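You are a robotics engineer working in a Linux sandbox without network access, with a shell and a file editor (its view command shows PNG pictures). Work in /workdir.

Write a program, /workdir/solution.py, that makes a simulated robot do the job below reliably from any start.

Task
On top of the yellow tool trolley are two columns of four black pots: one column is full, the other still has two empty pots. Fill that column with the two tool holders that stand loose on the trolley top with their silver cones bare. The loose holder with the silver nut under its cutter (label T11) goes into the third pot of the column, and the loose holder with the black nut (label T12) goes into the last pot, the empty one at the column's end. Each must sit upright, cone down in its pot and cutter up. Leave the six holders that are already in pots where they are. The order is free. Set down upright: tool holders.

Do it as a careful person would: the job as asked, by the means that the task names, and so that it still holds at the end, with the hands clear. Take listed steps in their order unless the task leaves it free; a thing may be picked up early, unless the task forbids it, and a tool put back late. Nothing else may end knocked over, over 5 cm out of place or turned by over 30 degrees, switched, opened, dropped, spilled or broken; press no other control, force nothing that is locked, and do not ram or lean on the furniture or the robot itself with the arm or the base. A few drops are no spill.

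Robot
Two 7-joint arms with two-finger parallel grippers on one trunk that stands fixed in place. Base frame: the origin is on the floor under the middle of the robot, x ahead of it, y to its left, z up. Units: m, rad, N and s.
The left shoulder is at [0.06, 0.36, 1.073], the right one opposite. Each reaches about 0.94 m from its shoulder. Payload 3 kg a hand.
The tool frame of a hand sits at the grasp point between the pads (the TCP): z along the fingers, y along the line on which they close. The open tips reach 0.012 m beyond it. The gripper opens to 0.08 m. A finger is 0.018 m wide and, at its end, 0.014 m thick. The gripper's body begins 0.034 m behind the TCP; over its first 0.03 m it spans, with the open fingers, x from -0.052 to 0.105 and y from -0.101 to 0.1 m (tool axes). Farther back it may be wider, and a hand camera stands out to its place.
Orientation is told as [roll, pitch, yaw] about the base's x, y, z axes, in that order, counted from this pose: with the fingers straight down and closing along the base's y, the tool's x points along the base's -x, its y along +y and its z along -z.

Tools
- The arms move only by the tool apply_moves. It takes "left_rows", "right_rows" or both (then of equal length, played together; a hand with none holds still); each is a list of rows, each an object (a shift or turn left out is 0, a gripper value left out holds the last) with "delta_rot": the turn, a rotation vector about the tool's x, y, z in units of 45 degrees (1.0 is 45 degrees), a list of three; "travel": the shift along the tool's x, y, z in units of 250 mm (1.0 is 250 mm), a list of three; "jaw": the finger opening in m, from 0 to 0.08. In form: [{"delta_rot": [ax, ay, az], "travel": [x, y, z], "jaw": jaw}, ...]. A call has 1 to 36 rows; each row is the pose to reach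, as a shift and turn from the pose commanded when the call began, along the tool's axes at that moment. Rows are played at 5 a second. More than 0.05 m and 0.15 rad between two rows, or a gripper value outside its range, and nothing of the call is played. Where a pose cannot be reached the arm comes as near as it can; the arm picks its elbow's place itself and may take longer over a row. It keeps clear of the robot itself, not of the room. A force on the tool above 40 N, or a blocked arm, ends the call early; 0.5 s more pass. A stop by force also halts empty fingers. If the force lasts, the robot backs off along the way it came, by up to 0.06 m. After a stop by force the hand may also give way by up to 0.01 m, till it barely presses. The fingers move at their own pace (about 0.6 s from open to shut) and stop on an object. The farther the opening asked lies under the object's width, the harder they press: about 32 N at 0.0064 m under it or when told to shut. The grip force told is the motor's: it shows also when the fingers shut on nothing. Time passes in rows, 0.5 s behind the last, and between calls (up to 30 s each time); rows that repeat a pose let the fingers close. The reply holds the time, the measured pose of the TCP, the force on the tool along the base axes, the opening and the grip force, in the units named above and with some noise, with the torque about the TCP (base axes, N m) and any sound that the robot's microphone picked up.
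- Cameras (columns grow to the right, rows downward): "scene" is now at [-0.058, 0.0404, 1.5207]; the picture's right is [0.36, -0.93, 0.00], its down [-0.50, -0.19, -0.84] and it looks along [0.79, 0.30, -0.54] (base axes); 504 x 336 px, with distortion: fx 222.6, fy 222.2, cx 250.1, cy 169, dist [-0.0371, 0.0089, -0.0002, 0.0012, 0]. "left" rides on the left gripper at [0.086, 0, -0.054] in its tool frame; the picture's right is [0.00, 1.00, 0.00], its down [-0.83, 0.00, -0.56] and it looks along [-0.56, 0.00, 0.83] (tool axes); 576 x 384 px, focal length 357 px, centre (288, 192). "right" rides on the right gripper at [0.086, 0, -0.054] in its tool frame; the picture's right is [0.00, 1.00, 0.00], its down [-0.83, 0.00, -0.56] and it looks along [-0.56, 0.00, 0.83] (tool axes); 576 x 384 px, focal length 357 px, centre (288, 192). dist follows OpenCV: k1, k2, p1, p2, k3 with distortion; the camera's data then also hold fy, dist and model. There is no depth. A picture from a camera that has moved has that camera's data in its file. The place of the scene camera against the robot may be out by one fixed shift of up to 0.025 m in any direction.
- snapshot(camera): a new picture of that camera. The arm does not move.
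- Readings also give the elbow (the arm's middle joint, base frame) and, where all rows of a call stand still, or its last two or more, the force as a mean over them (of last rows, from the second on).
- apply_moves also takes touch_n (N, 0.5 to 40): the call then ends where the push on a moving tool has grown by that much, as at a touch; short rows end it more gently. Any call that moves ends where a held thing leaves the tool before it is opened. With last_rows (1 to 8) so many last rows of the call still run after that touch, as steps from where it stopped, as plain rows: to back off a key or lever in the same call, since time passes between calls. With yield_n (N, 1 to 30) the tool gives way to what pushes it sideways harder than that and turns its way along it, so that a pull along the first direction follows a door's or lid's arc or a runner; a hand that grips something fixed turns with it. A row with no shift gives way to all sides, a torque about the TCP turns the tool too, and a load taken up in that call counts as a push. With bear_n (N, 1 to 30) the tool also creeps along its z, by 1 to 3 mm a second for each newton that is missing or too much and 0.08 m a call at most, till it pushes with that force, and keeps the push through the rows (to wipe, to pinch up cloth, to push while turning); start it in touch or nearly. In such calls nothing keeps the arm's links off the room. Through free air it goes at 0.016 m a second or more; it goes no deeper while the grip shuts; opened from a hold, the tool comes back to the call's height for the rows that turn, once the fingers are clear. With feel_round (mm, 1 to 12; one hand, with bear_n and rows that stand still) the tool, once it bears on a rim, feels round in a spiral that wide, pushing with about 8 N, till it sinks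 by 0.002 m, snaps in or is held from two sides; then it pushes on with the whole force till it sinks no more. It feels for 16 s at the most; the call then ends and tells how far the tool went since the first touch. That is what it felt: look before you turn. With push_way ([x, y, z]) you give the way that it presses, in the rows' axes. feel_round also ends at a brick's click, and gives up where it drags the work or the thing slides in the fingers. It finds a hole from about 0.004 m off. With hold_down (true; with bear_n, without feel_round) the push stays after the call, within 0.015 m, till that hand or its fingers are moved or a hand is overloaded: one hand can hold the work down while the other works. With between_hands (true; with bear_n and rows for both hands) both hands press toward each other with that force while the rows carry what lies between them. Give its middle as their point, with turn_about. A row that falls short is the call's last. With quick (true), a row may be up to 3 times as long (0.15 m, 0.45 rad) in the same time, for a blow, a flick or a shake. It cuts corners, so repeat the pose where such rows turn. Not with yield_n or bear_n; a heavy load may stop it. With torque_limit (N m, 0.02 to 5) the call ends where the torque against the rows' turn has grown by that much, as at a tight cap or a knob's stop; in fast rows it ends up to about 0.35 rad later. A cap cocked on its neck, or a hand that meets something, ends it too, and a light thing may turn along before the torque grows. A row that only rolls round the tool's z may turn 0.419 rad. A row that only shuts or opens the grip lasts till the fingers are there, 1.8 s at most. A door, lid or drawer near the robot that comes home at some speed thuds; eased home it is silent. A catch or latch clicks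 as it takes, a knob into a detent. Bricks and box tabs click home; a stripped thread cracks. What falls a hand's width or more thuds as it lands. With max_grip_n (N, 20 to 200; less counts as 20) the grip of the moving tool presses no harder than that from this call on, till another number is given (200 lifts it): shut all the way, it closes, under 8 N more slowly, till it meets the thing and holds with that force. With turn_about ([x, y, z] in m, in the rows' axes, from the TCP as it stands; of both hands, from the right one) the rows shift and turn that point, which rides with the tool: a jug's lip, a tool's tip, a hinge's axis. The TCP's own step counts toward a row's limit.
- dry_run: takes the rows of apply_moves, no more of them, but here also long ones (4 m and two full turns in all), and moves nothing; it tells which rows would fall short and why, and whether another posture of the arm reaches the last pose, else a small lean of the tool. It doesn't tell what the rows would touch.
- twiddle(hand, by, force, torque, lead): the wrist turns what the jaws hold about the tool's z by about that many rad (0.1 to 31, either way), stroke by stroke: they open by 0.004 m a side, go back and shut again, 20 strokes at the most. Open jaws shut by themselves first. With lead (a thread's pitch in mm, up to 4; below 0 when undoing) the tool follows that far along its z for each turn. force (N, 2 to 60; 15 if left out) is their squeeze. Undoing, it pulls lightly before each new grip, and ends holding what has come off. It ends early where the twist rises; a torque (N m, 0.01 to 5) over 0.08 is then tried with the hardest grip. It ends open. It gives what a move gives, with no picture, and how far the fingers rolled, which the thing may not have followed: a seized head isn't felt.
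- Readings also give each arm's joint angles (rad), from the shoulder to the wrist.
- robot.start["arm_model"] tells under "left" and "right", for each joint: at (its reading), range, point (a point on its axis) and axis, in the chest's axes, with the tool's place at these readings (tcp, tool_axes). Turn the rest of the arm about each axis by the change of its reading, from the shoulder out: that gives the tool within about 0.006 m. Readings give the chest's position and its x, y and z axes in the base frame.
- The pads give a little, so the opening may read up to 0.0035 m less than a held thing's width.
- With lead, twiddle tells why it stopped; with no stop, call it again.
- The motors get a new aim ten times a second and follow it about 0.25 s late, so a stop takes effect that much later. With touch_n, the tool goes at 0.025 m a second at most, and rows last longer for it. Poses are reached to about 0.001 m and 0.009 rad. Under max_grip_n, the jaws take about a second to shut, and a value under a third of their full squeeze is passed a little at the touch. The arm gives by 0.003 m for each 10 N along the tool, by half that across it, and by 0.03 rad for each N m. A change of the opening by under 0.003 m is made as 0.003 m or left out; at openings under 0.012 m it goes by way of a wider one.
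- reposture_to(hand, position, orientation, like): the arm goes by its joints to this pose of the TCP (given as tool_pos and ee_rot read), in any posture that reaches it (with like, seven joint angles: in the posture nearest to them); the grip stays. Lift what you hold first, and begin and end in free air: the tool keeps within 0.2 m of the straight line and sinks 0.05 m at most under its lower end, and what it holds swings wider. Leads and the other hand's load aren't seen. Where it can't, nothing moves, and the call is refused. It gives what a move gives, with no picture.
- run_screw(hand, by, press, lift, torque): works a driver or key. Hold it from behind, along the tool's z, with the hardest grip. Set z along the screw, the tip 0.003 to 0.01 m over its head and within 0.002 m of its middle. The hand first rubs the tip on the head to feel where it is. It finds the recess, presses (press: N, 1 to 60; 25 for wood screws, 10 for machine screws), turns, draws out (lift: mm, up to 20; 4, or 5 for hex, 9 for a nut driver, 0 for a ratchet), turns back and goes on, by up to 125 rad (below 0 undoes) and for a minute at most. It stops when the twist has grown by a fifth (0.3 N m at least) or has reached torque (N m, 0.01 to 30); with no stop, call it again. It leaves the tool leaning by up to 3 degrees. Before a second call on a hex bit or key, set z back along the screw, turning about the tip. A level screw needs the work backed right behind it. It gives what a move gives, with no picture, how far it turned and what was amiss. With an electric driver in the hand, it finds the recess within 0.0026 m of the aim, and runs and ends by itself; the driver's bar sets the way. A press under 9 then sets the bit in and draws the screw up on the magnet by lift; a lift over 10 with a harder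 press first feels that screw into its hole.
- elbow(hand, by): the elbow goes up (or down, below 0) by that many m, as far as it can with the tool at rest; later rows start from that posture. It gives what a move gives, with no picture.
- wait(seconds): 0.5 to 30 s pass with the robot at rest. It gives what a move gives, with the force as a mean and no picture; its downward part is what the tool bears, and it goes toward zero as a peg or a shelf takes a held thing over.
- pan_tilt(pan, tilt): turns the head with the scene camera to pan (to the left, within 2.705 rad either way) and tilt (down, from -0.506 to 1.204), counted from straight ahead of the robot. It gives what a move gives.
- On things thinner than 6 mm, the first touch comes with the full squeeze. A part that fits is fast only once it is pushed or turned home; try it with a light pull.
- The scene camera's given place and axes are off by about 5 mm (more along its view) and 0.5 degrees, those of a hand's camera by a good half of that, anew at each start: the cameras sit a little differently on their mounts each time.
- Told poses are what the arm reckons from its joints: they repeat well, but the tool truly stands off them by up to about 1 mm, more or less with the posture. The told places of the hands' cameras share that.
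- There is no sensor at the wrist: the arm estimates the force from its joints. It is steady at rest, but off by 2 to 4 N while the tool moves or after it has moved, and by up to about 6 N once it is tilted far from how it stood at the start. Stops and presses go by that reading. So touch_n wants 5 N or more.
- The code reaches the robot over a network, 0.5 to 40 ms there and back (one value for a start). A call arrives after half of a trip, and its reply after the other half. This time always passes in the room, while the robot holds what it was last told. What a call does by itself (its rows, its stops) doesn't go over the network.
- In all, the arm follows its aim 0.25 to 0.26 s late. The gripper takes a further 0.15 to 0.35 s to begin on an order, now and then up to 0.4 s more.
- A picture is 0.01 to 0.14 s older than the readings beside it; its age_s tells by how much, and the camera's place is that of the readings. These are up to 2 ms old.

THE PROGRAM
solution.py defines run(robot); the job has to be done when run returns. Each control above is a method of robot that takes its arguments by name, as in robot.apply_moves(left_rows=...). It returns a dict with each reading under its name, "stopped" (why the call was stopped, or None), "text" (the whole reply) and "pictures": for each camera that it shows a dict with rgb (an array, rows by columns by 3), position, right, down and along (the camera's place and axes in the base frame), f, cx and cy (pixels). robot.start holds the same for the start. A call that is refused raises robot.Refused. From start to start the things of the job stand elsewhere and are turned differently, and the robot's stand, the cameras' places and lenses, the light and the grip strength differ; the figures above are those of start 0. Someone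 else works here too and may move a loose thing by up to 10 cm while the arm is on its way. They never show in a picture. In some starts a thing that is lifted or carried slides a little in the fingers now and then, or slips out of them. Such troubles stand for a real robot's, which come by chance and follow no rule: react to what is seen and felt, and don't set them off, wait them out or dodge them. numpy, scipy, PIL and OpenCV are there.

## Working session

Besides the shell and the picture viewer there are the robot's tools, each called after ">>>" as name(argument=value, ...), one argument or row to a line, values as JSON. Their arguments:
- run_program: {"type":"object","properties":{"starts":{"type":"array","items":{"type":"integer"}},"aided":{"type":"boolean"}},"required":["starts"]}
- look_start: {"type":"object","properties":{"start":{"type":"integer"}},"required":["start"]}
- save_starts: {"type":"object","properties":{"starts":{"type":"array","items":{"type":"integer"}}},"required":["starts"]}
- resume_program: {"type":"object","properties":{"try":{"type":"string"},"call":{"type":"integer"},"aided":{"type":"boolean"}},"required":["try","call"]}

Start 0 reads:
time_s: 0.0
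left_tool_pos: [0.5501, 0.3615, 1.0992]
left_ee_rot: [0.0, -0.001, 0.001]
left_ft_force: [0.0, 0.0, 0.0]
left_moment: [0.0, 0.0, 0.0]
left_gripper_width: 0.0799
left_grip_force: 0.1
left_joint angles: [-0.002, -0.194, -0.002, 2.215, 0.0, 1.117, -0.002]
left_elbow: [0.08, 0.3601, 1.399]
right_tool_pos: [0.5666, -0.1559, 1.0531]
right_ee_rot: [0.0, 0.0, 0.0]
right_ft_force: [0.0, 0.0, 0.0]
right_moment: [0.0, 0.0, 0.0]
right_gripper_width: 0.0799
right_grip_force: 0.1
right_joint angles: [0.309, 0.012, 0.073, 2.101, -0.002, 1.028, 0.384]
right_elbow: [0.14, -0.3281, 1.3879]
chest position: [0.0, 0.0002, 1.0731]
chest axes: [[1.0, 0.0002, 0.0], [-0.0002, 1.0, 0.0], [0.0, 0.0, 1.0]]
head pan, tilt: [0.365, 0.565]
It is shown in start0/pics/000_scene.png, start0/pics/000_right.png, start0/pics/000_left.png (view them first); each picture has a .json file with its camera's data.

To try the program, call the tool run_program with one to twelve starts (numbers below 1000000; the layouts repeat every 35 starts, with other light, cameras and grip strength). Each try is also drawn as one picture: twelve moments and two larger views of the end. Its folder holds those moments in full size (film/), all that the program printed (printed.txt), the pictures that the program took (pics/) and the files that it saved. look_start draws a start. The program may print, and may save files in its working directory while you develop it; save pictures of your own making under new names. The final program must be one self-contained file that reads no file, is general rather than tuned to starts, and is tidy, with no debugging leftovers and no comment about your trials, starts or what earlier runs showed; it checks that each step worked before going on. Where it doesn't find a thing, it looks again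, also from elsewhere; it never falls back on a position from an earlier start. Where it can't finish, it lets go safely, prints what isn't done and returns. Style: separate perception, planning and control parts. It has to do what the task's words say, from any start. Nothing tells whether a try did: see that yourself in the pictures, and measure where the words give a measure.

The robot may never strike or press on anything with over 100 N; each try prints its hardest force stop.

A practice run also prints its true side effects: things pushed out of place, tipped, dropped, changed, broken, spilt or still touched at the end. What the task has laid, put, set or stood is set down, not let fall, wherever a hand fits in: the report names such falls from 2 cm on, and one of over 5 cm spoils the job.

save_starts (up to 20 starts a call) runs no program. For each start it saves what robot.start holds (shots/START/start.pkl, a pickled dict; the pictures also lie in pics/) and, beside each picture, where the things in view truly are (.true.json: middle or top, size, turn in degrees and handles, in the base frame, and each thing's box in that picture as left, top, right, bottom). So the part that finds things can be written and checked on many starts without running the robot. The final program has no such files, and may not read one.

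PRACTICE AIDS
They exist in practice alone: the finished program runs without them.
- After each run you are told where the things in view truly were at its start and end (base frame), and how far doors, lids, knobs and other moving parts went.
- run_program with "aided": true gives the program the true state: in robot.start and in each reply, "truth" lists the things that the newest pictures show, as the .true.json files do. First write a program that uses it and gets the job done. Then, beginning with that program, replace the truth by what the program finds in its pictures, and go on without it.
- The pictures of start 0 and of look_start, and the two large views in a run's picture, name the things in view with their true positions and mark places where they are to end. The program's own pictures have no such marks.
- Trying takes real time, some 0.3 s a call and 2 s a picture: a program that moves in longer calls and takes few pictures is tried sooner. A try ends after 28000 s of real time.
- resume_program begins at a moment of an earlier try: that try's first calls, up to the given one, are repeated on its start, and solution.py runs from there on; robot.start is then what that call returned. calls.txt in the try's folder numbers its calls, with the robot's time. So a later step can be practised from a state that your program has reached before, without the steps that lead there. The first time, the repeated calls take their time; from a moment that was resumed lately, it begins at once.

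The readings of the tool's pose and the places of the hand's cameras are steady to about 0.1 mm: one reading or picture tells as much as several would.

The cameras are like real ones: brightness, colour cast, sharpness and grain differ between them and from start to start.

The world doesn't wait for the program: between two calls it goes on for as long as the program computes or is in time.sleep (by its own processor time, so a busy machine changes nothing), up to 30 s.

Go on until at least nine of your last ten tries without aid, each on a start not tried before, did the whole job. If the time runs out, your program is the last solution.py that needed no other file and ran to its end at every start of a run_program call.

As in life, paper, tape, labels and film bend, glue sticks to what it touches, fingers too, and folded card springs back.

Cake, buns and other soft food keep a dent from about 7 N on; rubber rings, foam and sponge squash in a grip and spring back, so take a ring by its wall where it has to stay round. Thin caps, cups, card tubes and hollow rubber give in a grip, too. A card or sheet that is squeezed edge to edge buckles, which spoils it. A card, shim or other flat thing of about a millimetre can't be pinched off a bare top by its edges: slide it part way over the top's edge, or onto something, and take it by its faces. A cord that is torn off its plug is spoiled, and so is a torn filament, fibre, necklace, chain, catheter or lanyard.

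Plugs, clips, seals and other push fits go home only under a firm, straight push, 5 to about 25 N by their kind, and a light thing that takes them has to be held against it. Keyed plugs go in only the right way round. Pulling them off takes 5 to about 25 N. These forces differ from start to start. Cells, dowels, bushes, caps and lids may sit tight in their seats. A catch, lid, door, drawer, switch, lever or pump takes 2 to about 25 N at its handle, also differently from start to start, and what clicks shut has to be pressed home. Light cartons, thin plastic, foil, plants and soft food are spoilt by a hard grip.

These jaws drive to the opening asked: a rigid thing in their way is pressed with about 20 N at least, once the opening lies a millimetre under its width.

```bash
cd /workdir; ls -laR . | head -50; cat start0/pics/*.json; nproc; free -g; python3 -c "import sys, numpy, scipy, cv2, PIL; print(sys.version, numpy.__version__, scipy.__version__, cv2.__version__, PIL.__version__)"
```

```text
.:
total 16
drwxr-xr-x  4 agent agent 4096 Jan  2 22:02 .
drwxr-xr-x 22 root  root  4096 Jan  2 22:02 ..
drwxr-xr-x  2 agent agent 4096 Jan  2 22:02 pics
drwxr-xr-x  3 agent agent 4096 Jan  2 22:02 start0

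./pics:
total 8
drwxr-xr-x 2 agent agent 4096 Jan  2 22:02 .
drwxr-xr-x 4 agent agent 4096 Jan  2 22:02 ..

./start0:
total 12
drwxr-xr-x 3 agent agent 4096 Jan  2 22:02 .
drwxr-xr-x 4 agent agent 4096 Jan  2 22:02 ..
drwxr-xr-x 2 agent agent 4096 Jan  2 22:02 pics

./start0/pics:
total 884
drwxr-xr-x 2 agent agent   4096 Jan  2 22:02 .
drwxr-xr-x 3 agent agent   4096 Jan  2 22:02 ..
-rw-r--r-- 1 agent agent    195 Jan  1  1970 000_left.json
-rw-r--r-- 1 agent agent 308055 Jan  1  1970 000_left.png
-rw-r--r-- 1 agent agent    198 Jan  1  1970 000_right.json
-rw-r--r-- 1 agent agent 323155 Jan  1  1970 000_right.png
-rw-r--r-- 1 agent agent    277 Jan  1  1970 000_scene.json
-rw-r--r-- 1 agent agent 249852 Jan  1  1970 000_scene.png
{"position": [0.4634, 0.3606, 1.153], "right": [-0.0012, 1.0, -0.0006], "down": [0.8257, 0.0013, 0.5641], "along": [0.5641, 0.0002, -0.8257], "f": 356.8, "cx": 288.0, "cy": 192.0, "age_s": 0.103}{"position": [0.4794, -0.1543, 1.1081], "right": [-0.0007, 1.0, -0.0007], "down": [0.8269, 0.0009, 0.5623], "along": [0.5623, -0.0001, -0.8269], "f": 356.8, "cx": 288.0, "cy": 192.0, "age_s": 0.084}{"position": [-0.058, 0.0404, 1.5207], "right": [0.3562, -0.9344, 0.0], "down": [-0.5004, -0.1908, -0.8445], "along": [0.7891, 0.3008, -0.5355], "f": 222.6, "cx": 250.1, "cy": 169.0, "fy": 222.2, "dist": [-0.0371, 0.0089, -0.0002, 0.0012, 0], "model": "radial", "age_s": 0.079}2
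               total        used        free      shared  buff/cache   available
Mem:               3           0           3           0           0           3
Swap:              0           0           0
3.13.15 (main, Aug  5 2026, 12:25:43) [GCC 15.3.0] 2.3.5 1.16.1 4.12.0 12.3.0
```

View /workdir/start0/pics/000_scene.png

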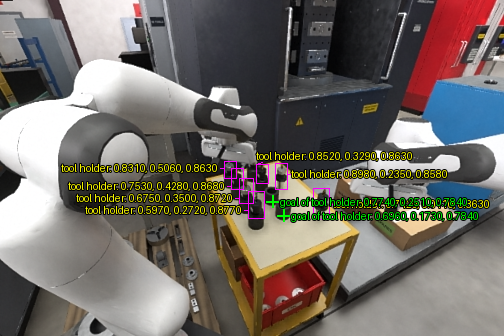

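View /workdir/start0/pics/000_right.png

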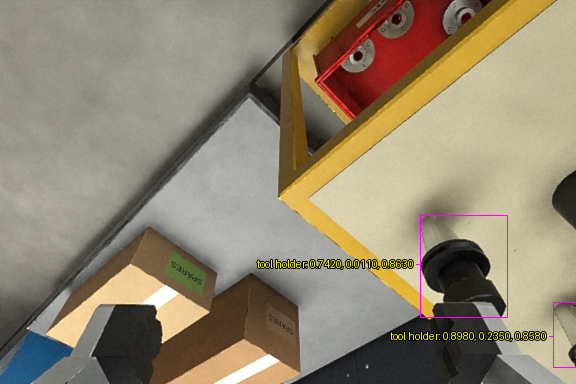

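View /workdir/start0/pics/000_left.png

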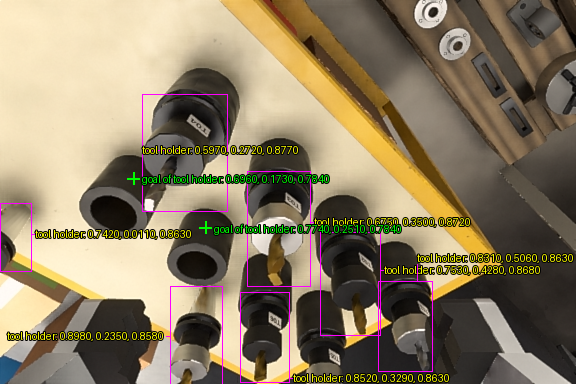

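>>> save_starts(
  starts=[0,1,2,3,4,5,6,7,8,9,10,11,12,13,14,15,16,17,18,19],
)

```text
shots/0: start.pkl, pics/000_scene.true.json, pics/000_right.true.json, pics/000_left.true.json
shots/1: start.pkl, pics/000_scene.true.json, pics/000_right.true.json, pics/000_left.true.json
shots/2: start.pkl, pics/000_scene.true.json, pics/000_right.true.json, pics/000_left.true.json
shots/3: start.pkl, pics/000_scene.true.json, pics/000_right.true.json, pics/000_left.true.json
shots/4: start.pkl, pics/000_scene.true.json, pics/000_right.true.json, pics/000_left.true.json
shots/5: start.pkl, pics/000_scene.true.json, pics/000_right.true.json, pics/000_left.true.json
shots/6: start.pkl, pics/000_scene.true.json, pics/000_right.true.json, pics/000_left.true.json
shots/7: start.pkl, pics/000_scene.true.json, pics/000_right.true.json, pics/000_left.true.json
shots/8: start.pkl, pics/000_scene.true.json, pics/000_right.true.json, pics/000_left.true.json
shots/9: start.pkl, pics/000_scene.true.json, pics/000_right.true.json, pics/000_left.true.json
shots/10: start.pkl, pics/000_scene.true.json, pics/000_right.true.json, pics/000_left.true.json
shots/11: start.pkl, pics/000_scene.true.json, pics/000_right.true.json, pics/000_left.true.json
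shots/12: start.pkl, pics/000_scene.true.json, pics/000_right.true.json, pics/000_left.true.json
shots/13: start.pkl, pics/000_scene.true.json, pics/000_right.true.json, pics/000_left.true.json
shots/14: start.pkl, pics/000_scene.true.json, pics/000_right.true.json, pics/000_left.true.json
shots/15: start.pkl, pics/000_scene.true.json, pics/000_right.true.json, pics/000_left.true.json
shots/16: start.pkl, pics/000_scene.true.json, pics/000_right.true.json, pics/000_left.true.json
shots/17: start.pkl, pics/000_scene.true.json, pics/000_right.true.json, pics/000_left.true.json
shots/18: start.pkl, pics/000_scene.true.json, pics/000_right.true.json, pics/000_left.true.json
shots/19: start.pkl, pics/000_scene.true.json, pics/000_right.true.json, pics/000_left.true.json
```

```bash
cd /workdir; ls shots/0 shots/0/pics; cat shots/0/pics/000_scene.true.json; echo; python3 -c "
import pickle
d=pickle.load(open('shots/0/start.pkl','rb'))
for k,v in d.items():
    if k=='pictures':
        for c,p in v.items(): print(c,{a:(b if a!='rgb' else b.shape) for a,b in p.items()})
    else: print(k,repr(v))
"
```

```text
shots/0:
pics
start.pkl

shots/0/pics:
000_left.json
000_left.png
000_left.true.json
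000_right.json
000_right.png
000_right.true.json
000_scene.json
000_scene.png
000_scene.true.json
{"time_s": 0.0, "things": [{"name": "tool holder", "centre": [0.898, 0.235, 0.858], "size": [0.062, 0.062, 0.158], "yaw": 70.0, "tilt": 0, "foot_top_z": [0.779, 0.937], "box": [275, 163, 287, 189]}, {"name": "tool trolley pot", "top": [0.774, 0.251, 0.784], "size": [0.048, 0.048], "yaw": -135.0}, {"name": "tool holder", "centre": [0.742, 0.011, 0.863], "size": [0.062, 0.062, 0.167], "yaw": 80.0, "tilt": 0, "foot_top_z": [0.779, 0.946], "box": [313, 188, 329, 219]}, {"name": "tool trolley pot", "top": [0.696, 0.173, 0.784], "size": [0.048, 0.048], "yaw": -135.0}, {"name": "tool holder", "centre": [0.597, 0.272, 0.877], "size": [0.062, 0.062, 0.185], "yaw": -135.0, "tilt": 0, "foot_top_z": [0.784, 0.969], "box": [248, 191, 264, 218]}, {"name": "tool holder", "centre": [0.675, 0.35, 0.872], "size": [0.062, 0.062, 0.176], "yaw": -135.0, "tilt": 0, "foot_top_z": [0.784, 0.96], "box": [239, 178, 253, 203]}, {"name": "tool holder", "centre": [0.753, 0.428, 0.868], "size": [0.062, 0.062, 0.167], "yaw": -135.0, "tilt": 0, "foot_top_z": [0.784, 0.951], "box": [231, 168, 243, 189]}, {"name": "tool holder", "centre": [0.852, 0.329, 0.863], "size": [0.062, 0.062, 0.158], "yaw": -135.0, "tilt": 0, "foot_top_z": [0.784, 0.942], "box": [256, 164, 268, 183]}, {"name": "tool holder", "centre": [0.831, 0.506, 0.863], "size": [0.062, 0.062, 0.158], "yaw": -135.0, "tilt": 0, "foot_top_z": [0.784, 0.942], "box": [224, 161, 236, 178]}]}
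stopped None
text 'time_s: 0.0\nleft_tool_pos: [0.5501, 0.3615, 1.0992]\nleft_ee_rot: [0.0, -0.001, 0.001]\nleft_ft_force: [0.0, 0.0, 0.0]\nleft_moment: [0.0, 0.0, 0.0]\nleft_gripper_width: 0.0799\nleft_grip_force: 0.1\nleft_joint angles: [-0.002, -0.194, -0.002, 2.215, 0.0, 1.117, -0.002]\nleft_elbow: [0.08, 0.3601, 1.399]\nright_tool_pos: [0.5666, -0.1559, 1.0531]\nright_ee_rot: [0.0, 0.0, 0.0]\nright_ft_force: [0.0, 0.0, 0.0]\nright_moment: [0.0, 0.0, 0.0]\nright_gripper_width: 0.0799\nright_grip_force: 0.1\nright_joint angles: [0.309, 0.012, 0.073, 2.101, -0.002, 1.028, 0.384]\nright_elbow: [0.14, -0.3281, 1.3879]\nchest position: [0.0, 0.0002, 1.0731]\nchest axes: [[1.0, 0.0002, 0.0], [-0.0002, 1.0, 0.0], [0.0, 0.0, 1.0]]\nhead pan, tilt: [0.365, 0.565]'
time_s 0.0
left_tool_pos [0.5501, 0.3615, 1.0992]
left_ee_rot [0.0, -0.001, 0.001]
left_ft_force [0.0, 0.0, 0.0]
left_moment [0.0, 0.0, 0.0]
left_gripper_width 0.0799
left_grip_force 0.1
left_joint angles [-0.002, -0.194, -0.002, 2.215, 0.0, 1.117, -0.002]
left_elbow [0.08, 0.3601, 1.399]
right_tool_pos [0.5666, -0.1559, 1.0531]
right_ee_rot [0.0, 0.0, 0.0]
right_ft_force [0.0, 0.0, 0.0]
right_moment [0.0, 0.0, 0.0]
right_gripper_width 0.0799
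right_grip_force 0.1
right_joint angles [0.309, 0.012, 0.073, 2.101, -0.002, 1.028, 0.384]
right_elbow [0.14, -0.3281, 1.3879]
chest position [0.0, 0.0002, 1.0731]
chest axes [[1.0, 0.0002, 0.0], [-0.0002, 1.0, 0.0], [0.0, 0.0, 1.0]]
head pan, tilt [0.365, 0.565]
scene {'position': array([-0.058 ,  0.0404,  1.5207]), 'right': array([ 0.3562, -0.9344,  0.    ]), 'down': array([-0.5004, -0.1908, -0.8445]), 'along': array([ 0.7891,  0.3008, -0.5355]), 'f': 222.6, 'cx': 250.1, 'cy': 169.0, 'fy': 222.2, 'dist': array([-0.0371,  0.0089, -0.0002,  0.0012,  0.    ]), 'model': 'radial', 'age_s': 0.079, 'rgb': (336, 504, 3)}
right {'position': array([ 0.4794, -0.1543,  1.1081]), 'right': array([-7.e-04,  1.e+00, -7.e-04]), 'down': array([0.8269, 0.0009, 0.5623]), 'along': array([ 5.623e-01, -1.000e-04, -8.269e-01]), 'f': 356.8, 'cx': 288.0, 'cy': 192.0, 'age_s': 0.084, 'rgb': (384, 576, 3)}
left {'position': array([0.4634, 0.3606, 1.153 ]), 'right': array([-1.2e-03,  1.0e+00, -6.0e-04]), 'down': array([0.8257, 0.0013, 0.5641]), 'along': array([ 5.641e-01,  2.000e-04, -8.257e-01]), 'f': 356.8, 'cx': 288.0, 'cy': 192.0, 'age_s': 0.103, 'rgb': (384, 576, 3)}
arm_model {'left': {'at': [-0.00105, -0.19338, -0.0014, 2.21517, -0.00035, 1.11771, -0.0014], 'range': [[-2.86234, 2.86234], [-1.72788, 1.72788], [-2.86234, 2.86234], [0.10472, 3.03687], [-2.86234, 2.86234], [-0.57596, 3.12414], [-3.64774, 2.07694]], 'point': [[0.06, 0.36, 0.0], [0.06, 0.36, 0.0], [-0.0007, 0.3599, 0.3101], [0.0802, 0.3601, 0.326], [0.4618, 0.361, 0.2329], [0.4618, 0.361, 0.2329], [0.55, 0.3612, 0.1261]], 'axis': [[0.0, 0.0, -1.0], [-0.0011, 1.0, 0.0], [0.1922, 0.0002, -0.9814], [-0.0024, 1.0, -0.0003], [-0.9001, -0.0021, 0.4357], [-0.0023, 1.0, 0.0], [-0.0022, 0.0, 1.0]], 'slides': [False, False, False, False, False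, False, False], 'tcp': [0.5502, 0.3612, 0.0261], 'tool_axes': [[-1.0, -0.0009, -0.0022], [-0.0009, 1.0, 0.0], [0.0022, 0.0, -1.0]]}, 'right': {'at': [0.3098, 0.01292, 0.07348, 2.10085, -0.00122, 1.02782, 0.38345], 'range': [[-2.86234, 2.86234], [-1.72788, 1.72788], [-2.86234, 2.86234], [0.10472, 3.03687], [-2.86234, 2.86234], [-0.57596, 3.12414], [-3.64774, 2.07694]], 'point': [[0.06, -0.36, 0.0], [0.06, -0.36, 0.0], [0.0639, -0.3588, 0.316], [0.1404, -0.3279, 0.3149], [0.4848, -0.1889, 0.1871], [0.4848, -0.1889, 0.1871], [0.5664, -0.156, 0.0801]], 'axis': [[0.0, 0.0, 1.0], [-0.3048, 0.9524, 0.0], [0.0123, 0.0039, 0.9999], [-0.374, 0.9274, 0.001], [0.7938, 0.3206, -0.5167], [-0.3745, 0.9272, -0.0001], [0.0, -0.0001, -1.0]], 'slides': [False, False, False, False, False, False, False], 'tcp': [0.5664, -0.156, -0.0199], 'tool_axes': [[-1.0, -0.0004, 0.0], [-0.0004, 1.0, -0.0001], [0.0, -0.0001, -1.0]]}}
```

>>> save_starts(
  starts=[20,21,22,23,24],
)

```text
shots/20: start.pkl, pics/000_scene.true.json, pics/000_right.true.json, pics/000_left.true.json
shots/21: start.pkl, pics/000_scene.true.json, pics/000_right.true.json, pics/000_left.true.json
shots/22: start.pkl, pics/000_scene.true.json, pics/000_right.true.json, pics/000_left.true.json
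shots/23: start.pkl, pics/000_scene.true.json, pics/000_right.true.json, pics/000_left.true.json
shots/24: start.pkl, pics/000_scene.true.json, pics/000_right.true.json, pics/000_left.true.json
```

```bash
cd /workdir; mkdir -p dev; cat > dev/lay.py <<'E'
import pickle, json, numpy as np, cv2, glob, os
for s in range(20):
    d=pickle.load(open(f'shots/{s}/start.pkl','rb'))
    th={}
    for c in ['scene','left','right']:
        for t in json.load(open(f'shots/{s}/pics/000_{c}.true.json'))['things']:
            th[(t['name'],tuple(t.get('centre',t.get('top'))))]=t
    print(s,d['left_tool_pos'],d['right_tool_pos'],d['head pan, tilt'] if 'head pan, tilt' in d else '', d['chest position'])
    for k,t in th.items():
        if t['name']!='tool holder' or t['foot_top_z'][0]<min(x['top'][2] for x in th.values() if 'top' in x)-0.002: print('   ',k,t['size'],t['yaw'],t.get('foot_top_z'))
    print('    n',len(th))
ims=[pickle.load(open(f'shots/{s}/start.pkl','rb'))['pictures']['scene']['rgb'] for s in range(12)]
cv2.imwrite('dev/m.png',np.vstack([np.hstack(ims[i*3:i*3+3]) for i in range(4)])[:,:,::-1])
E
python3 dev/lay.py
```

```text
0 [0.5501, 0.3615, 1.0992] [0.5666, -0.1559, 1.0531] [0.365, 0.565] [0.0, 0.0002, 1.0731]
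    ('tool holder', (0.898, 0.235, 0.858)) [0.062, 0.062, 0.158] 70.0 [0.779, 0.937]
    ('tool trolley pot', (0.774, 0.251, 0.784)) [0.048, 0.048] -135.0 None
    ('tool holder', (0.742, 0.011, 0.863)) [0.062, 0.062, 0.167] 80.0 [0.779, 0.946]
    ('tool trolley pot', (0.696, 0.173, 0.784)) [0.048, 0.048] -135.0 None
    n 9
1 [0.4798, -0.0693, 1.0439] [0.4598, -0.5262, 1.0672] [-0.169, 0.654] [-0.0, -0.0002, 1.073]
    ('tool holder', (0.764, -0.365, 0.858)) [0.062, 0.062, 0.158] -122.0 [0.779, 0.937]
    ('tool trolley pot', (0.743, -0.27, 0.784)) [0.048, 0.048] 180.0 None
    ('tool holder', (0.533, -0.385, 0.863)) [0.062, 0.062, 0.167] 80.0 [0.779, 0.946]
    ('tool trolley pot', (0.633, -0.27, 0.784)) [0.048, 0.048] 180.0 None
    n 7
2 [0.4357, 0.3609, 1.0524] [0.4076, -0.0493, 1.0731] [0.321, 0.812] [0.0001, -0.0001, 1.073]
    ('tool holder', (0.814, 0.258, 0.858)) [0.062, 0.062, 0.158] 33.0 [0.779, 0.937]
    ('tool trolley pot', (0.661, 0.279, 0.784)) [0.048, 0.048] -135.0 None
    ('tool holder', (0.629, 0.089, 0.863)) [0.062, 0.062, 0.167] -156.0 [0.779, 0.946]
    ('tool trolley pot', (0.583, 0.202, 0.784)) [0.048, 0.048] -135.0 None
    n 10
3 [0.4541, 0.4737, 1.1108] [0.4052, -0.0658, 1.0676] [0.288, 0.819] [-0.0, -0.0, 1.0729]
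    ('tool holder', (0.821, 0.282, 0.858)) [0.062, 0.062, 0.158] 72.0 [0.779, 0.937]
    ('tool trolley pot', (0.68, 0.31, 0.784)) [0.048, 0.048] -135.0 None
    ('tool holder', (0.64, 0.057, 0.863)) [0.062, 0.062, 0.167] 159.0 [0.779, 0.946]
    ('tool trolley pot', (0.602, 0.233, 0.784)) [0.048, 0.048] -135.0 None
    n 9
4 [0.4521, 0.3121, 1.0084] [0.551, -0.1287, 1.0163] [0.148, 0.677] [-0.0001, -0.0001, 1.0729]
    ('tool holder', (0.95, 0.173, 0.858)) [0.062, 0.062, 0.158] -116.0 [0.779, 0.937]
    ('tool trolley pot', (0.779, 0.211, 0.784)) [0.048, 0.048] -135.0 None
    ('tool holder', (0.705, 0.053, 0.863)) [0.062, 0.062, 0.167] 23.0 [0.779, 0.946]
    ('tool trolley pot', (0.701, 0.133, 0.784)) [0.048, 0.048] -135.0 None
    n 8
5 [0.5184, 0.3528, 1.0915] [0.4812, -0.0623, 1.0183] [-0.044, 0.709] [-0.0001, -0.0001, 1.073]
    ('tool holder', (0.815, 0.204, 0.858)) [0.062, 0.062, 0.158] 151.0 [0.779, 0.937]
    ('tool trolley pot', (0.752, 0.238, 0.784)) [0.048, 0.048] -135.0 None
    ('tool holder', (0.726, -0.04, 0.863)) [0.062, 0.062, 0.167] 103.0 [0.779, 0.946]
    ('tool trolley pot', (0.674, 0.161, 0.784)) [0.048, 0.048] -135.0 None
    n 9
6 [0.363, 0.424, 1.1003] [0.4094, -0.0349, 1.0745] [0.192, 0.733] [-0.0, -0.0001, 1.0729]
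    ('tool holder', (0.738, 0.297, 0.858)) [0.062, 0.062, 0.158] -44.0 [0.779, 0.937]
    ('tool trolley pot', (0.67, 0.32, 0.784)) [0.048, 0.048] -135.0 None
    ('tool holder', (0.607, 0.176, 0.863)) [0.062, 0.062, 0.167] -146.0 [0.779, 0.946]
    ('tool trolley pot', (0.593, 0.242, 0.784)) [0.048, 0.048] -135.0 None
    n 7
7 [0.4803, -0.0727, 1.0224] [0.4016, -0.5615, 1.0757] [-0.253, 0.733] [0.0, -0.0001, 1.0729]
    ('tool holder', (0.754, -0.383, 0.858)) [0.062, 0.062, 0.158] -134.0 [0.779, 0.937]
    ('tool trolley pot', (0.7, -0.268, 0.784)) [0.048, 0.048] 180.0 None
    ('tool holder', (0.446, -0.343, 0.863)) [0.062, 0.062, 0.167] 158.0 [0.779, 0.946]
    ('tool trolley pot', (0.59, -0.268, 0.784)) [0.048, 0.048] 180.0 None
    n 8
8 [0.541, 0.2544, 1.0109] [0.5596, -0.2626, 1.0667] [0.052, 0.667] [0.0, -0.0, 1.0731]
    ('tool holder', (0.89, -0.164, 0.858)) [0.062, 0.062, 0.158] -49.0 [0.779, 0.937]
    ('tool trolley pot', (0.869, 0.03, 0.784)) [0.048, 0.048] 180.0 None
    ('tool holder', (0.705, -0.056, 0.863)) [0.062, 0.062, 0.167] -114.0 [0.779, 0.946]
    ('tool trolley pot', (0.759, 0.03, 0.784)) [0.048, 0.048] 180.0 None
    n 6
9 [0.5259, 0.3861, 1.0302] [0.6763, -0.1669, 1.0589] [0.002, 0.686] [0.0001, 0.0001, 1.073]
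    ('tool holder', (0.913, 0.161, 0.858)) [0.062, 0.062, 0.158] 46.0 [0.779, 0.937]
    ('tool trolley pot', (0.785, 0.191, 0.784)) [0.048, 0.048] -135.0 None
    ('tool holder', (0.66, 0.041, 0.863)) [0.062, 0.062, 0.167] -40.0 [0.779, 0.946]
    ('tool trolley pot', (0.707, 0.113, 0.784)) [0.048, 0.048] -135.0 None
    n 10
10 [0.4244, 0.416, 1.062] [0.4074, -0.0488, 1.1115] [0.552, 0.824] [0.0, 0.0001, 1.0727]
    ('tool holder', (0.824, 0.2, 0.858)) [0.062, 0.062, 0.158] -68.0 [0.779, 0.937]
    ('tool trolley pot', (0.668, 0.286, 0.784)) [0.048, 0.048] -135.0 None
    ('tool holder', (0.609, 0.107, 0.863)) [0.062, 0.062, 0.167] -94.0 [0.779, 0.946]
    ('tool trolley pot', (0.59, 0.209, 0.784)) [0.048, 0.048] -135.0 None
    n 10
11 [0.5168, 0.4701, 1.0196] [0.4066, -0.0578, 1.0997] [0.283, 0.688] [0.0001, -0.0, 1.0731]
    ('tool holder', (0.839, 0.298, 0.858)) [0.062, 0.062, 0.158] -23.0 [0.779, 0.937]
    ('tool trolley pot', (0.699, 0.317, 0.784)) [0.048, 0.048] -135.0 None
    ('tool holder', (0.725, 0.065, 0.863)) [0.062, 0.062, 0.167] 9.0 [0.779, 0.946]
    ('tool trolley pot', (0.622, 0.24, 0.784)) [0.048, 0.048] -135.0 None
    n 10
12 [0.5448, 0.3437, 1.0813] [0.5906, -0.1891, 1.1064] [0.251, 0.782] [-0.0001, 0.0001, 1.073]
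    ('tool holder', (0.9, 0.128, 0.858)) [0.062, 0.062, 0.158] 153.0 [0.779, 0.937]
    ('tool trolley pot', (0.757, 0.233, 0.784)) [0.048, 0.048] -135.0 None
    ('tool holder', (0.686, 0.035, 0.863)) [0.062, 0.062, 0.167] 173.0 [0.779, 0.946]
    ('tool trolley pot', (0.679, 0.156, 0.784)) [0.048, 0.048] -135.0 None
    n 10
13 [0.4968, 0.3432, 1.0665] [0.4257, -0.5663, 1.0319] [0.164, 0.658] [-0.0, -0.0001, 1.073]
    ('tool holder', (0.802, 0.02, 0.858)) [0.062, 0.062, 0.158] -123.0 [0.779, 0.937]
    ('tool trolley pot', (0.898, 0.205, 0.784)) [0.048, 0.048] 135.0 None
    ('tool holder', (0.632, 0.255, 0.863)) [0.062, 0.062, 0.167] -160.0 [0.779, 0.946]
    ('tool trolley pot', (0.82, 0.283, 0.784)) [0.048, 0.048] 135.0 None
    n 4
14 [0.5302, 0.3643, 1.0551] [0.571, -0.1748, 1.0555] [0.339, 0.648] [-0.0, 0.0002, 1.073]
    ('tool holder', (0.909, 0.113, 0.858)) [0.062, 0.062, 0.158] 56.0 [0.779, 0.937]
    ('tool trolley pot', (0.742, 0.248, 0.784)) [0.048, 0.048] -135.0 None
    ('tool holder', (0.695, 0.026, 0.863)) [0.062, 0.062, 0.167] 179.0 [0.779, 0.946]
    ('tool trolley pot', (0.665, 0.17, 0.784)) [0.048, 0.048] -135.0 None
    n 10
15 [0.5105, 0.4677, 1.1053] [0.5675, -0.0984, 1.0964] [-0.003, 0.906] [-0.0001, -0.0001, 1.073]
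    ('tool holder', (0.848, 0.168, 0.858)) [0.062, 0.062, 0.158] -156.0 [0.779, 0.937]
    ('tool trolley pot', (0.683, 0.301, 0.784)) [0.048, 0.048] -135.0 None
    ('tool holder', (0.658, -0.002, 0.863)) [0.062, 0.062, 0.167] 171.0 [0.779, 0.946]
    ('tool trolley pot', (0.605, 0.224, 0.784)) [0.048, 0.048] -135.0 None
    n 10
16 [0.5905, 0.3201, 1.0478] [0.56, -0.1542, 1.0574] [0.134, 0.506] [0.0, 0.0001, 1.0729]
    ('tool holder', (0.938, 0.161, 0.858)) [0.062, 0.062, 0.158] 65.0 [0.779, 0.937]
    ('tool trolley pot', (0.82, 0.171, 0.784)) [0.048, 0.048] -135.0 None
    ('tool holder', (0.721, 0.024, 0.863)) [0.062, 0.062, 0.167] -79.0 [0.779, 0.946]
    ('tool trolley pot', (0.742, 0.093, 0.784)) [0.048, 0.048] -135.0 None
    n 10
17 [0.4096, 0.3092, 1.0562] [0.6389, -0.135, 1.0066] [-0.187, 0.663] [0.0, -0.0, 1.0729]
    ('tool holder', (0.904, 0.132, 0.858)) [0.062, 0.062, 0.158] -109.0 [0.779, 0.937]
    ('tool trolley pot', (0.756, 0.233, 0.784)) [0.048, 0.048] -135.0 None
    ('tool holder', (0.701, -0.037, 0.863)) [0.062, 0.062, 0.167] -179.0 [0.779, 0.946]
    ('tool trolley pot', (0.678, 0.155, 0.784)) [0.048, 0.048] -135.0 None
    n 7
18 [0.57, 0.361, 1.0628] [0.6258, -0.1304, 1.1128] [0.389, 0.607] [-0.0002, 0.0001, 1.073]
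    ('tool holder', (0.92, 0.209, 0.858)) [0.062, 0.062, 0.158] -168.0 [0.779, 0.937]
    ('tool trolley pot', (0.742, 0.318, 0.784)) [0.048, 0.048] -135.0 None
    ('tool holder', (0.786, 0.071, 0.863)) [0.062, 0.062, 0.167] 140.0 [0.779, 0.946]
    ('tool trolley pot', (0.665, 0.241, 0.784)) [0.048, 0.048] -135.0 None
    n 10
19 [0.4202, 0.3869, 1.0709] [0.5824, 0.0237, 1.0238] [0.637, 0.749] [-0.0, -0.0002, 1.073]
    ('tool holder', (0.826, 0.322, 0.858)) [0.062, 0.062, 0.158] -152.0 [0.779, 0.937]
    ('tool trolley pot', (0.724, 0.337, 0.784)) [0.048, 0.048] -135.0 None
    ('tool holder', (0.577, 0.133, 0.863)) [0.062, 0.062, 0.167] 90.0 [0.779, 0.946]
    ('tool trolley pot', (0.646, 0.259, 0.784)) [0.048, 0.048] -135.0 None
    n 8
```

View /workdir/dev/m.png

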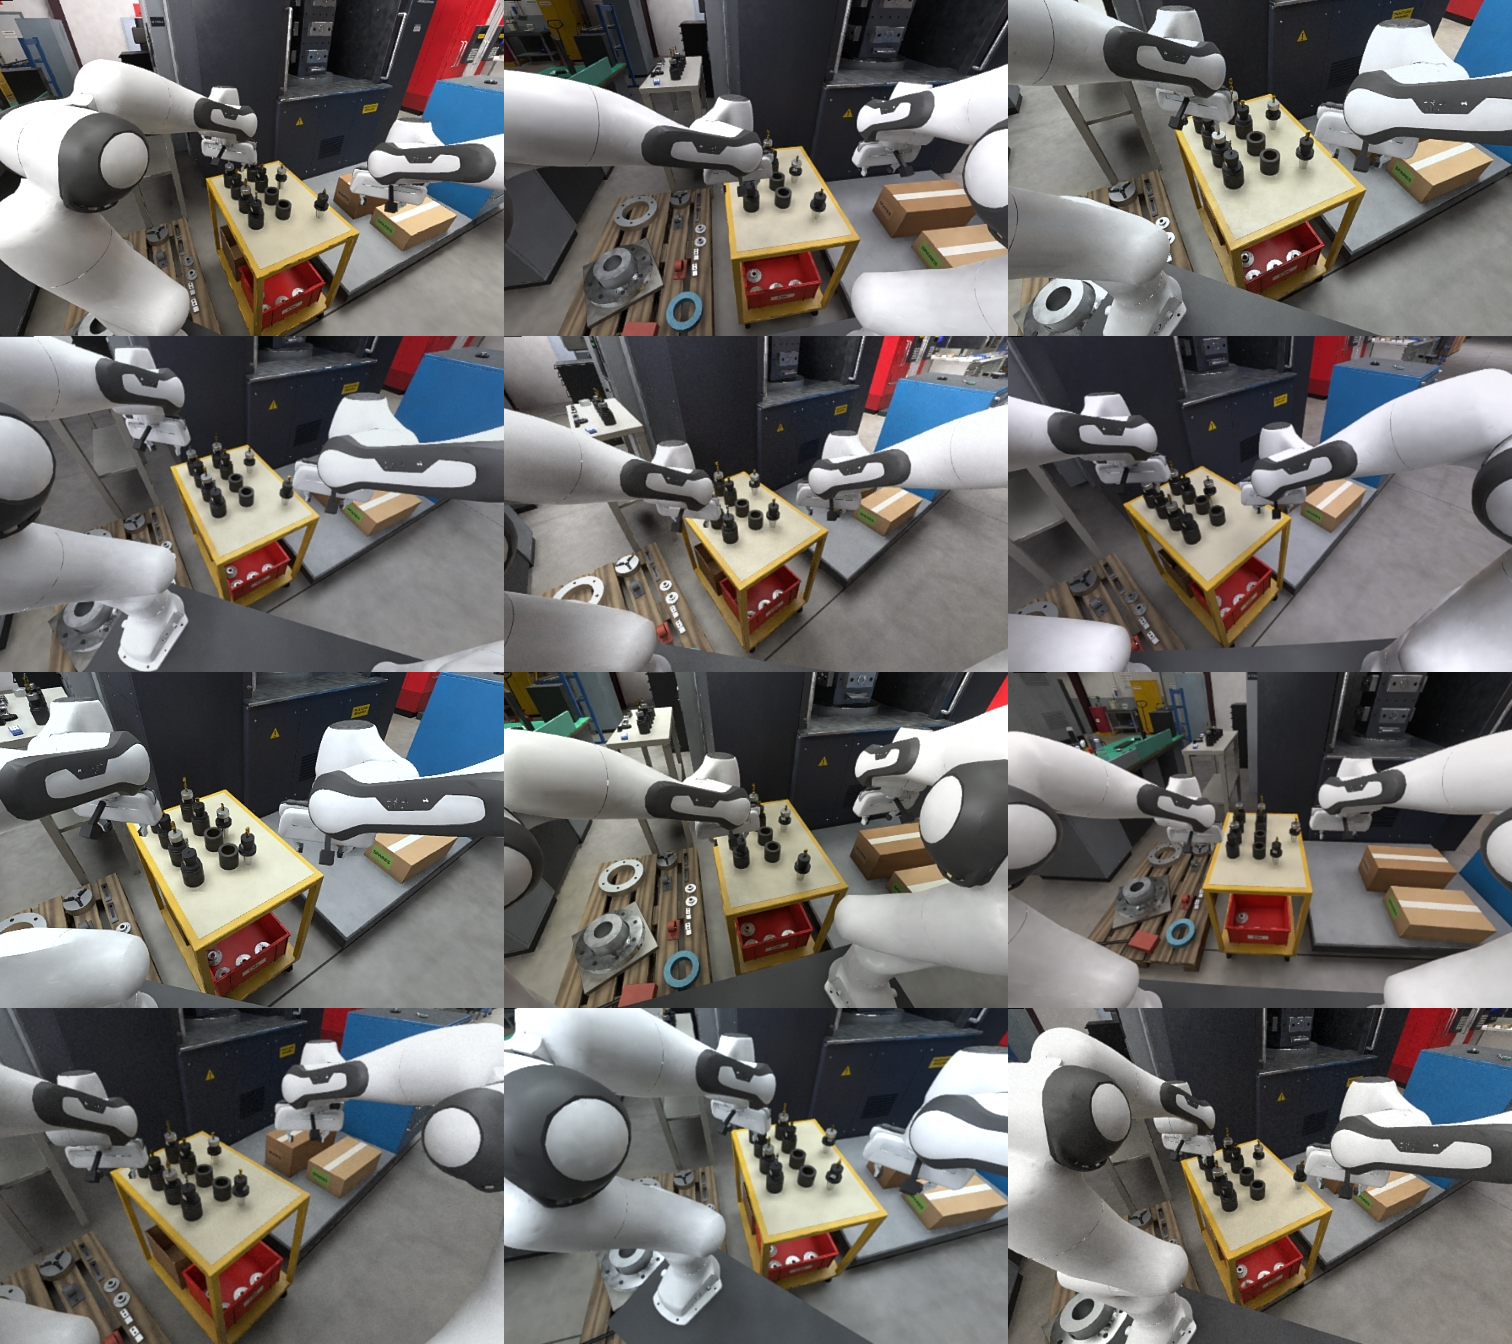

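```bash
cd /workdir; cat > dev/m2.py <<'E'
import pickle, json, numpy as np, cv2
def im(s,c): return pickle.load(open(f'shots/{s}/start.pkl','rb'))['pictures'][c]['rgb']
ims=[im(0,'left'),im(0,'right'),im(1,'left'),im(1,'right'),im(2,'left'),im(2,'right'),im(5,'right'),im(6,'right'),im(13,'left')]
cv2.imwrite('dev/m.png',np.vstack([np.hstack(ims[i*3:i*3+3]) for i in range(3)])[:,:,::-1])
cv2.imwrite('dev/m1.png',cv2.resize(im(0,'left'),None,fx=2.5,fy=2.5,interpolation=cv2.INTER_CUBIC)[:,:,::-1])
for s in range(20,25):
    d=pickle.load(open(f'shots/{s}/start.pkl','rb'))
    th={}
    for c in ['scene','left','right']:
        for t in json.load(open(f'shots/{s}/pics/000_{c}.true.json'))['things']:
            th[(t['name'],tuple(t.get('centre',t.get('top'))))]=t
    print(s,d['left_tool_pos'],d['right_tool_pos'])
    for k,t in th.items():
        if t['name']!='tool holder' or t['foot_top_z'][0]<0.782: print('   ',k,t['size'],t['yaw'],t.get('foot_top_z'))
E
python3 dev/m2.py
```

```text
20 [0.4128, 0.314, 1.105] [0.6419, -0.0187, 1.0398]
    ('tool holder', (0.686, 0.034, 0.858)) [0.062, 0.062, 0.158] 108.0 [0.779, 0.937]
    ('tool trolley pot', (0.81, 0.222, 0.784)) [0.048, 0.048] 135.0 None
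    ('tool holder', (0.622, 0.327, 0.863)) [0.062, 0.062, 0.167] -60.0 [0.779, 0.946]
    ('tool trolley pot', (0.733, 0.3, 0.784)) [0.048, 0.048] 135.0 None
21 [0.4269, 0.3094, 1.0205] [0.4831, -0.0534, 1.03]
    ('tool holder', (0.817, 0.243, 0.858)) [0.062, 0.062, 0.158] -89.0 [0.779, 0.937]
    ('tool trolley pot', (0.665, 0.284, 0.784)) [0.048, 0.048] -135.0 None
    ('tool holder', (0.574, 0.04, 0.863)) [0.062, 0.062, 0.167] 112.0 [0.779, 0.946]
    ('tool trolley pot', (0.588, 0.206, 0.784)) [0.048, 0.048] -135.0 None
22 [0.5968, 0.2399, 1.0763] [0.5471, -0.2678, 1.0284]
    ('tool holder', (0.911, -0.149, 0.858)) [0.062, 0.062, 0.158] -85.0 [0.779, 0.937]
    ('tool trolley pot', (0.875, 0.03, 0.784)) [0.048, 0.048] 180.0 None
    ('tool holder', (0.638, -0.062, 0.863)) [0.062, 0.062, 0.167] 71.0 [0.779, 0.946]
    ('tool trolley pot', (0.765, 0.03, 0.784)) [0.048, 0.048] 180.0 None
23 [0.484, 0.4143, 1.0771] [0.4088, -0.0385, 1.1077]
    ('tool holder', (0.791, 0.254, 0.858)) [0.062, 0.062, 0.158] 78.0 [0.779, 0.937]
    ('tool trolley pot', (0.701, 0.288, 0.784)) [0.048, 0.048] -135.0 None
    ('tool holder', (0.579, 0.071, 0.863)) [0.062, 0.062, 0.167] -24.0 [0.779, 0.946]
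    ('tool trolley pot', (0.624, 0.211, 0.784)) [0.048, 0.048] -135.0 None
24 [0.4318, 0.3345, 1.1114] [0.4851, -0.0101, 1.091]
    ('tool holder', (0.826, 0.277, 0.858)) [0.062, 0.062, 0.158] 41.0 [0.779, 0.937]
    ('tool trolley pot', (0.678, 0.312, 0.784)) [0.048, 0.048] -135.0 None
    ('tool holder', (0.575, 0.161, 0.863)) [0.062, 0.062, 0.167] 138.0 [0.779, 0.946]
    ('tool trolley pot', (0.6, 0.234, 0.784)) [0.048, 0.048] -135.0 None
```

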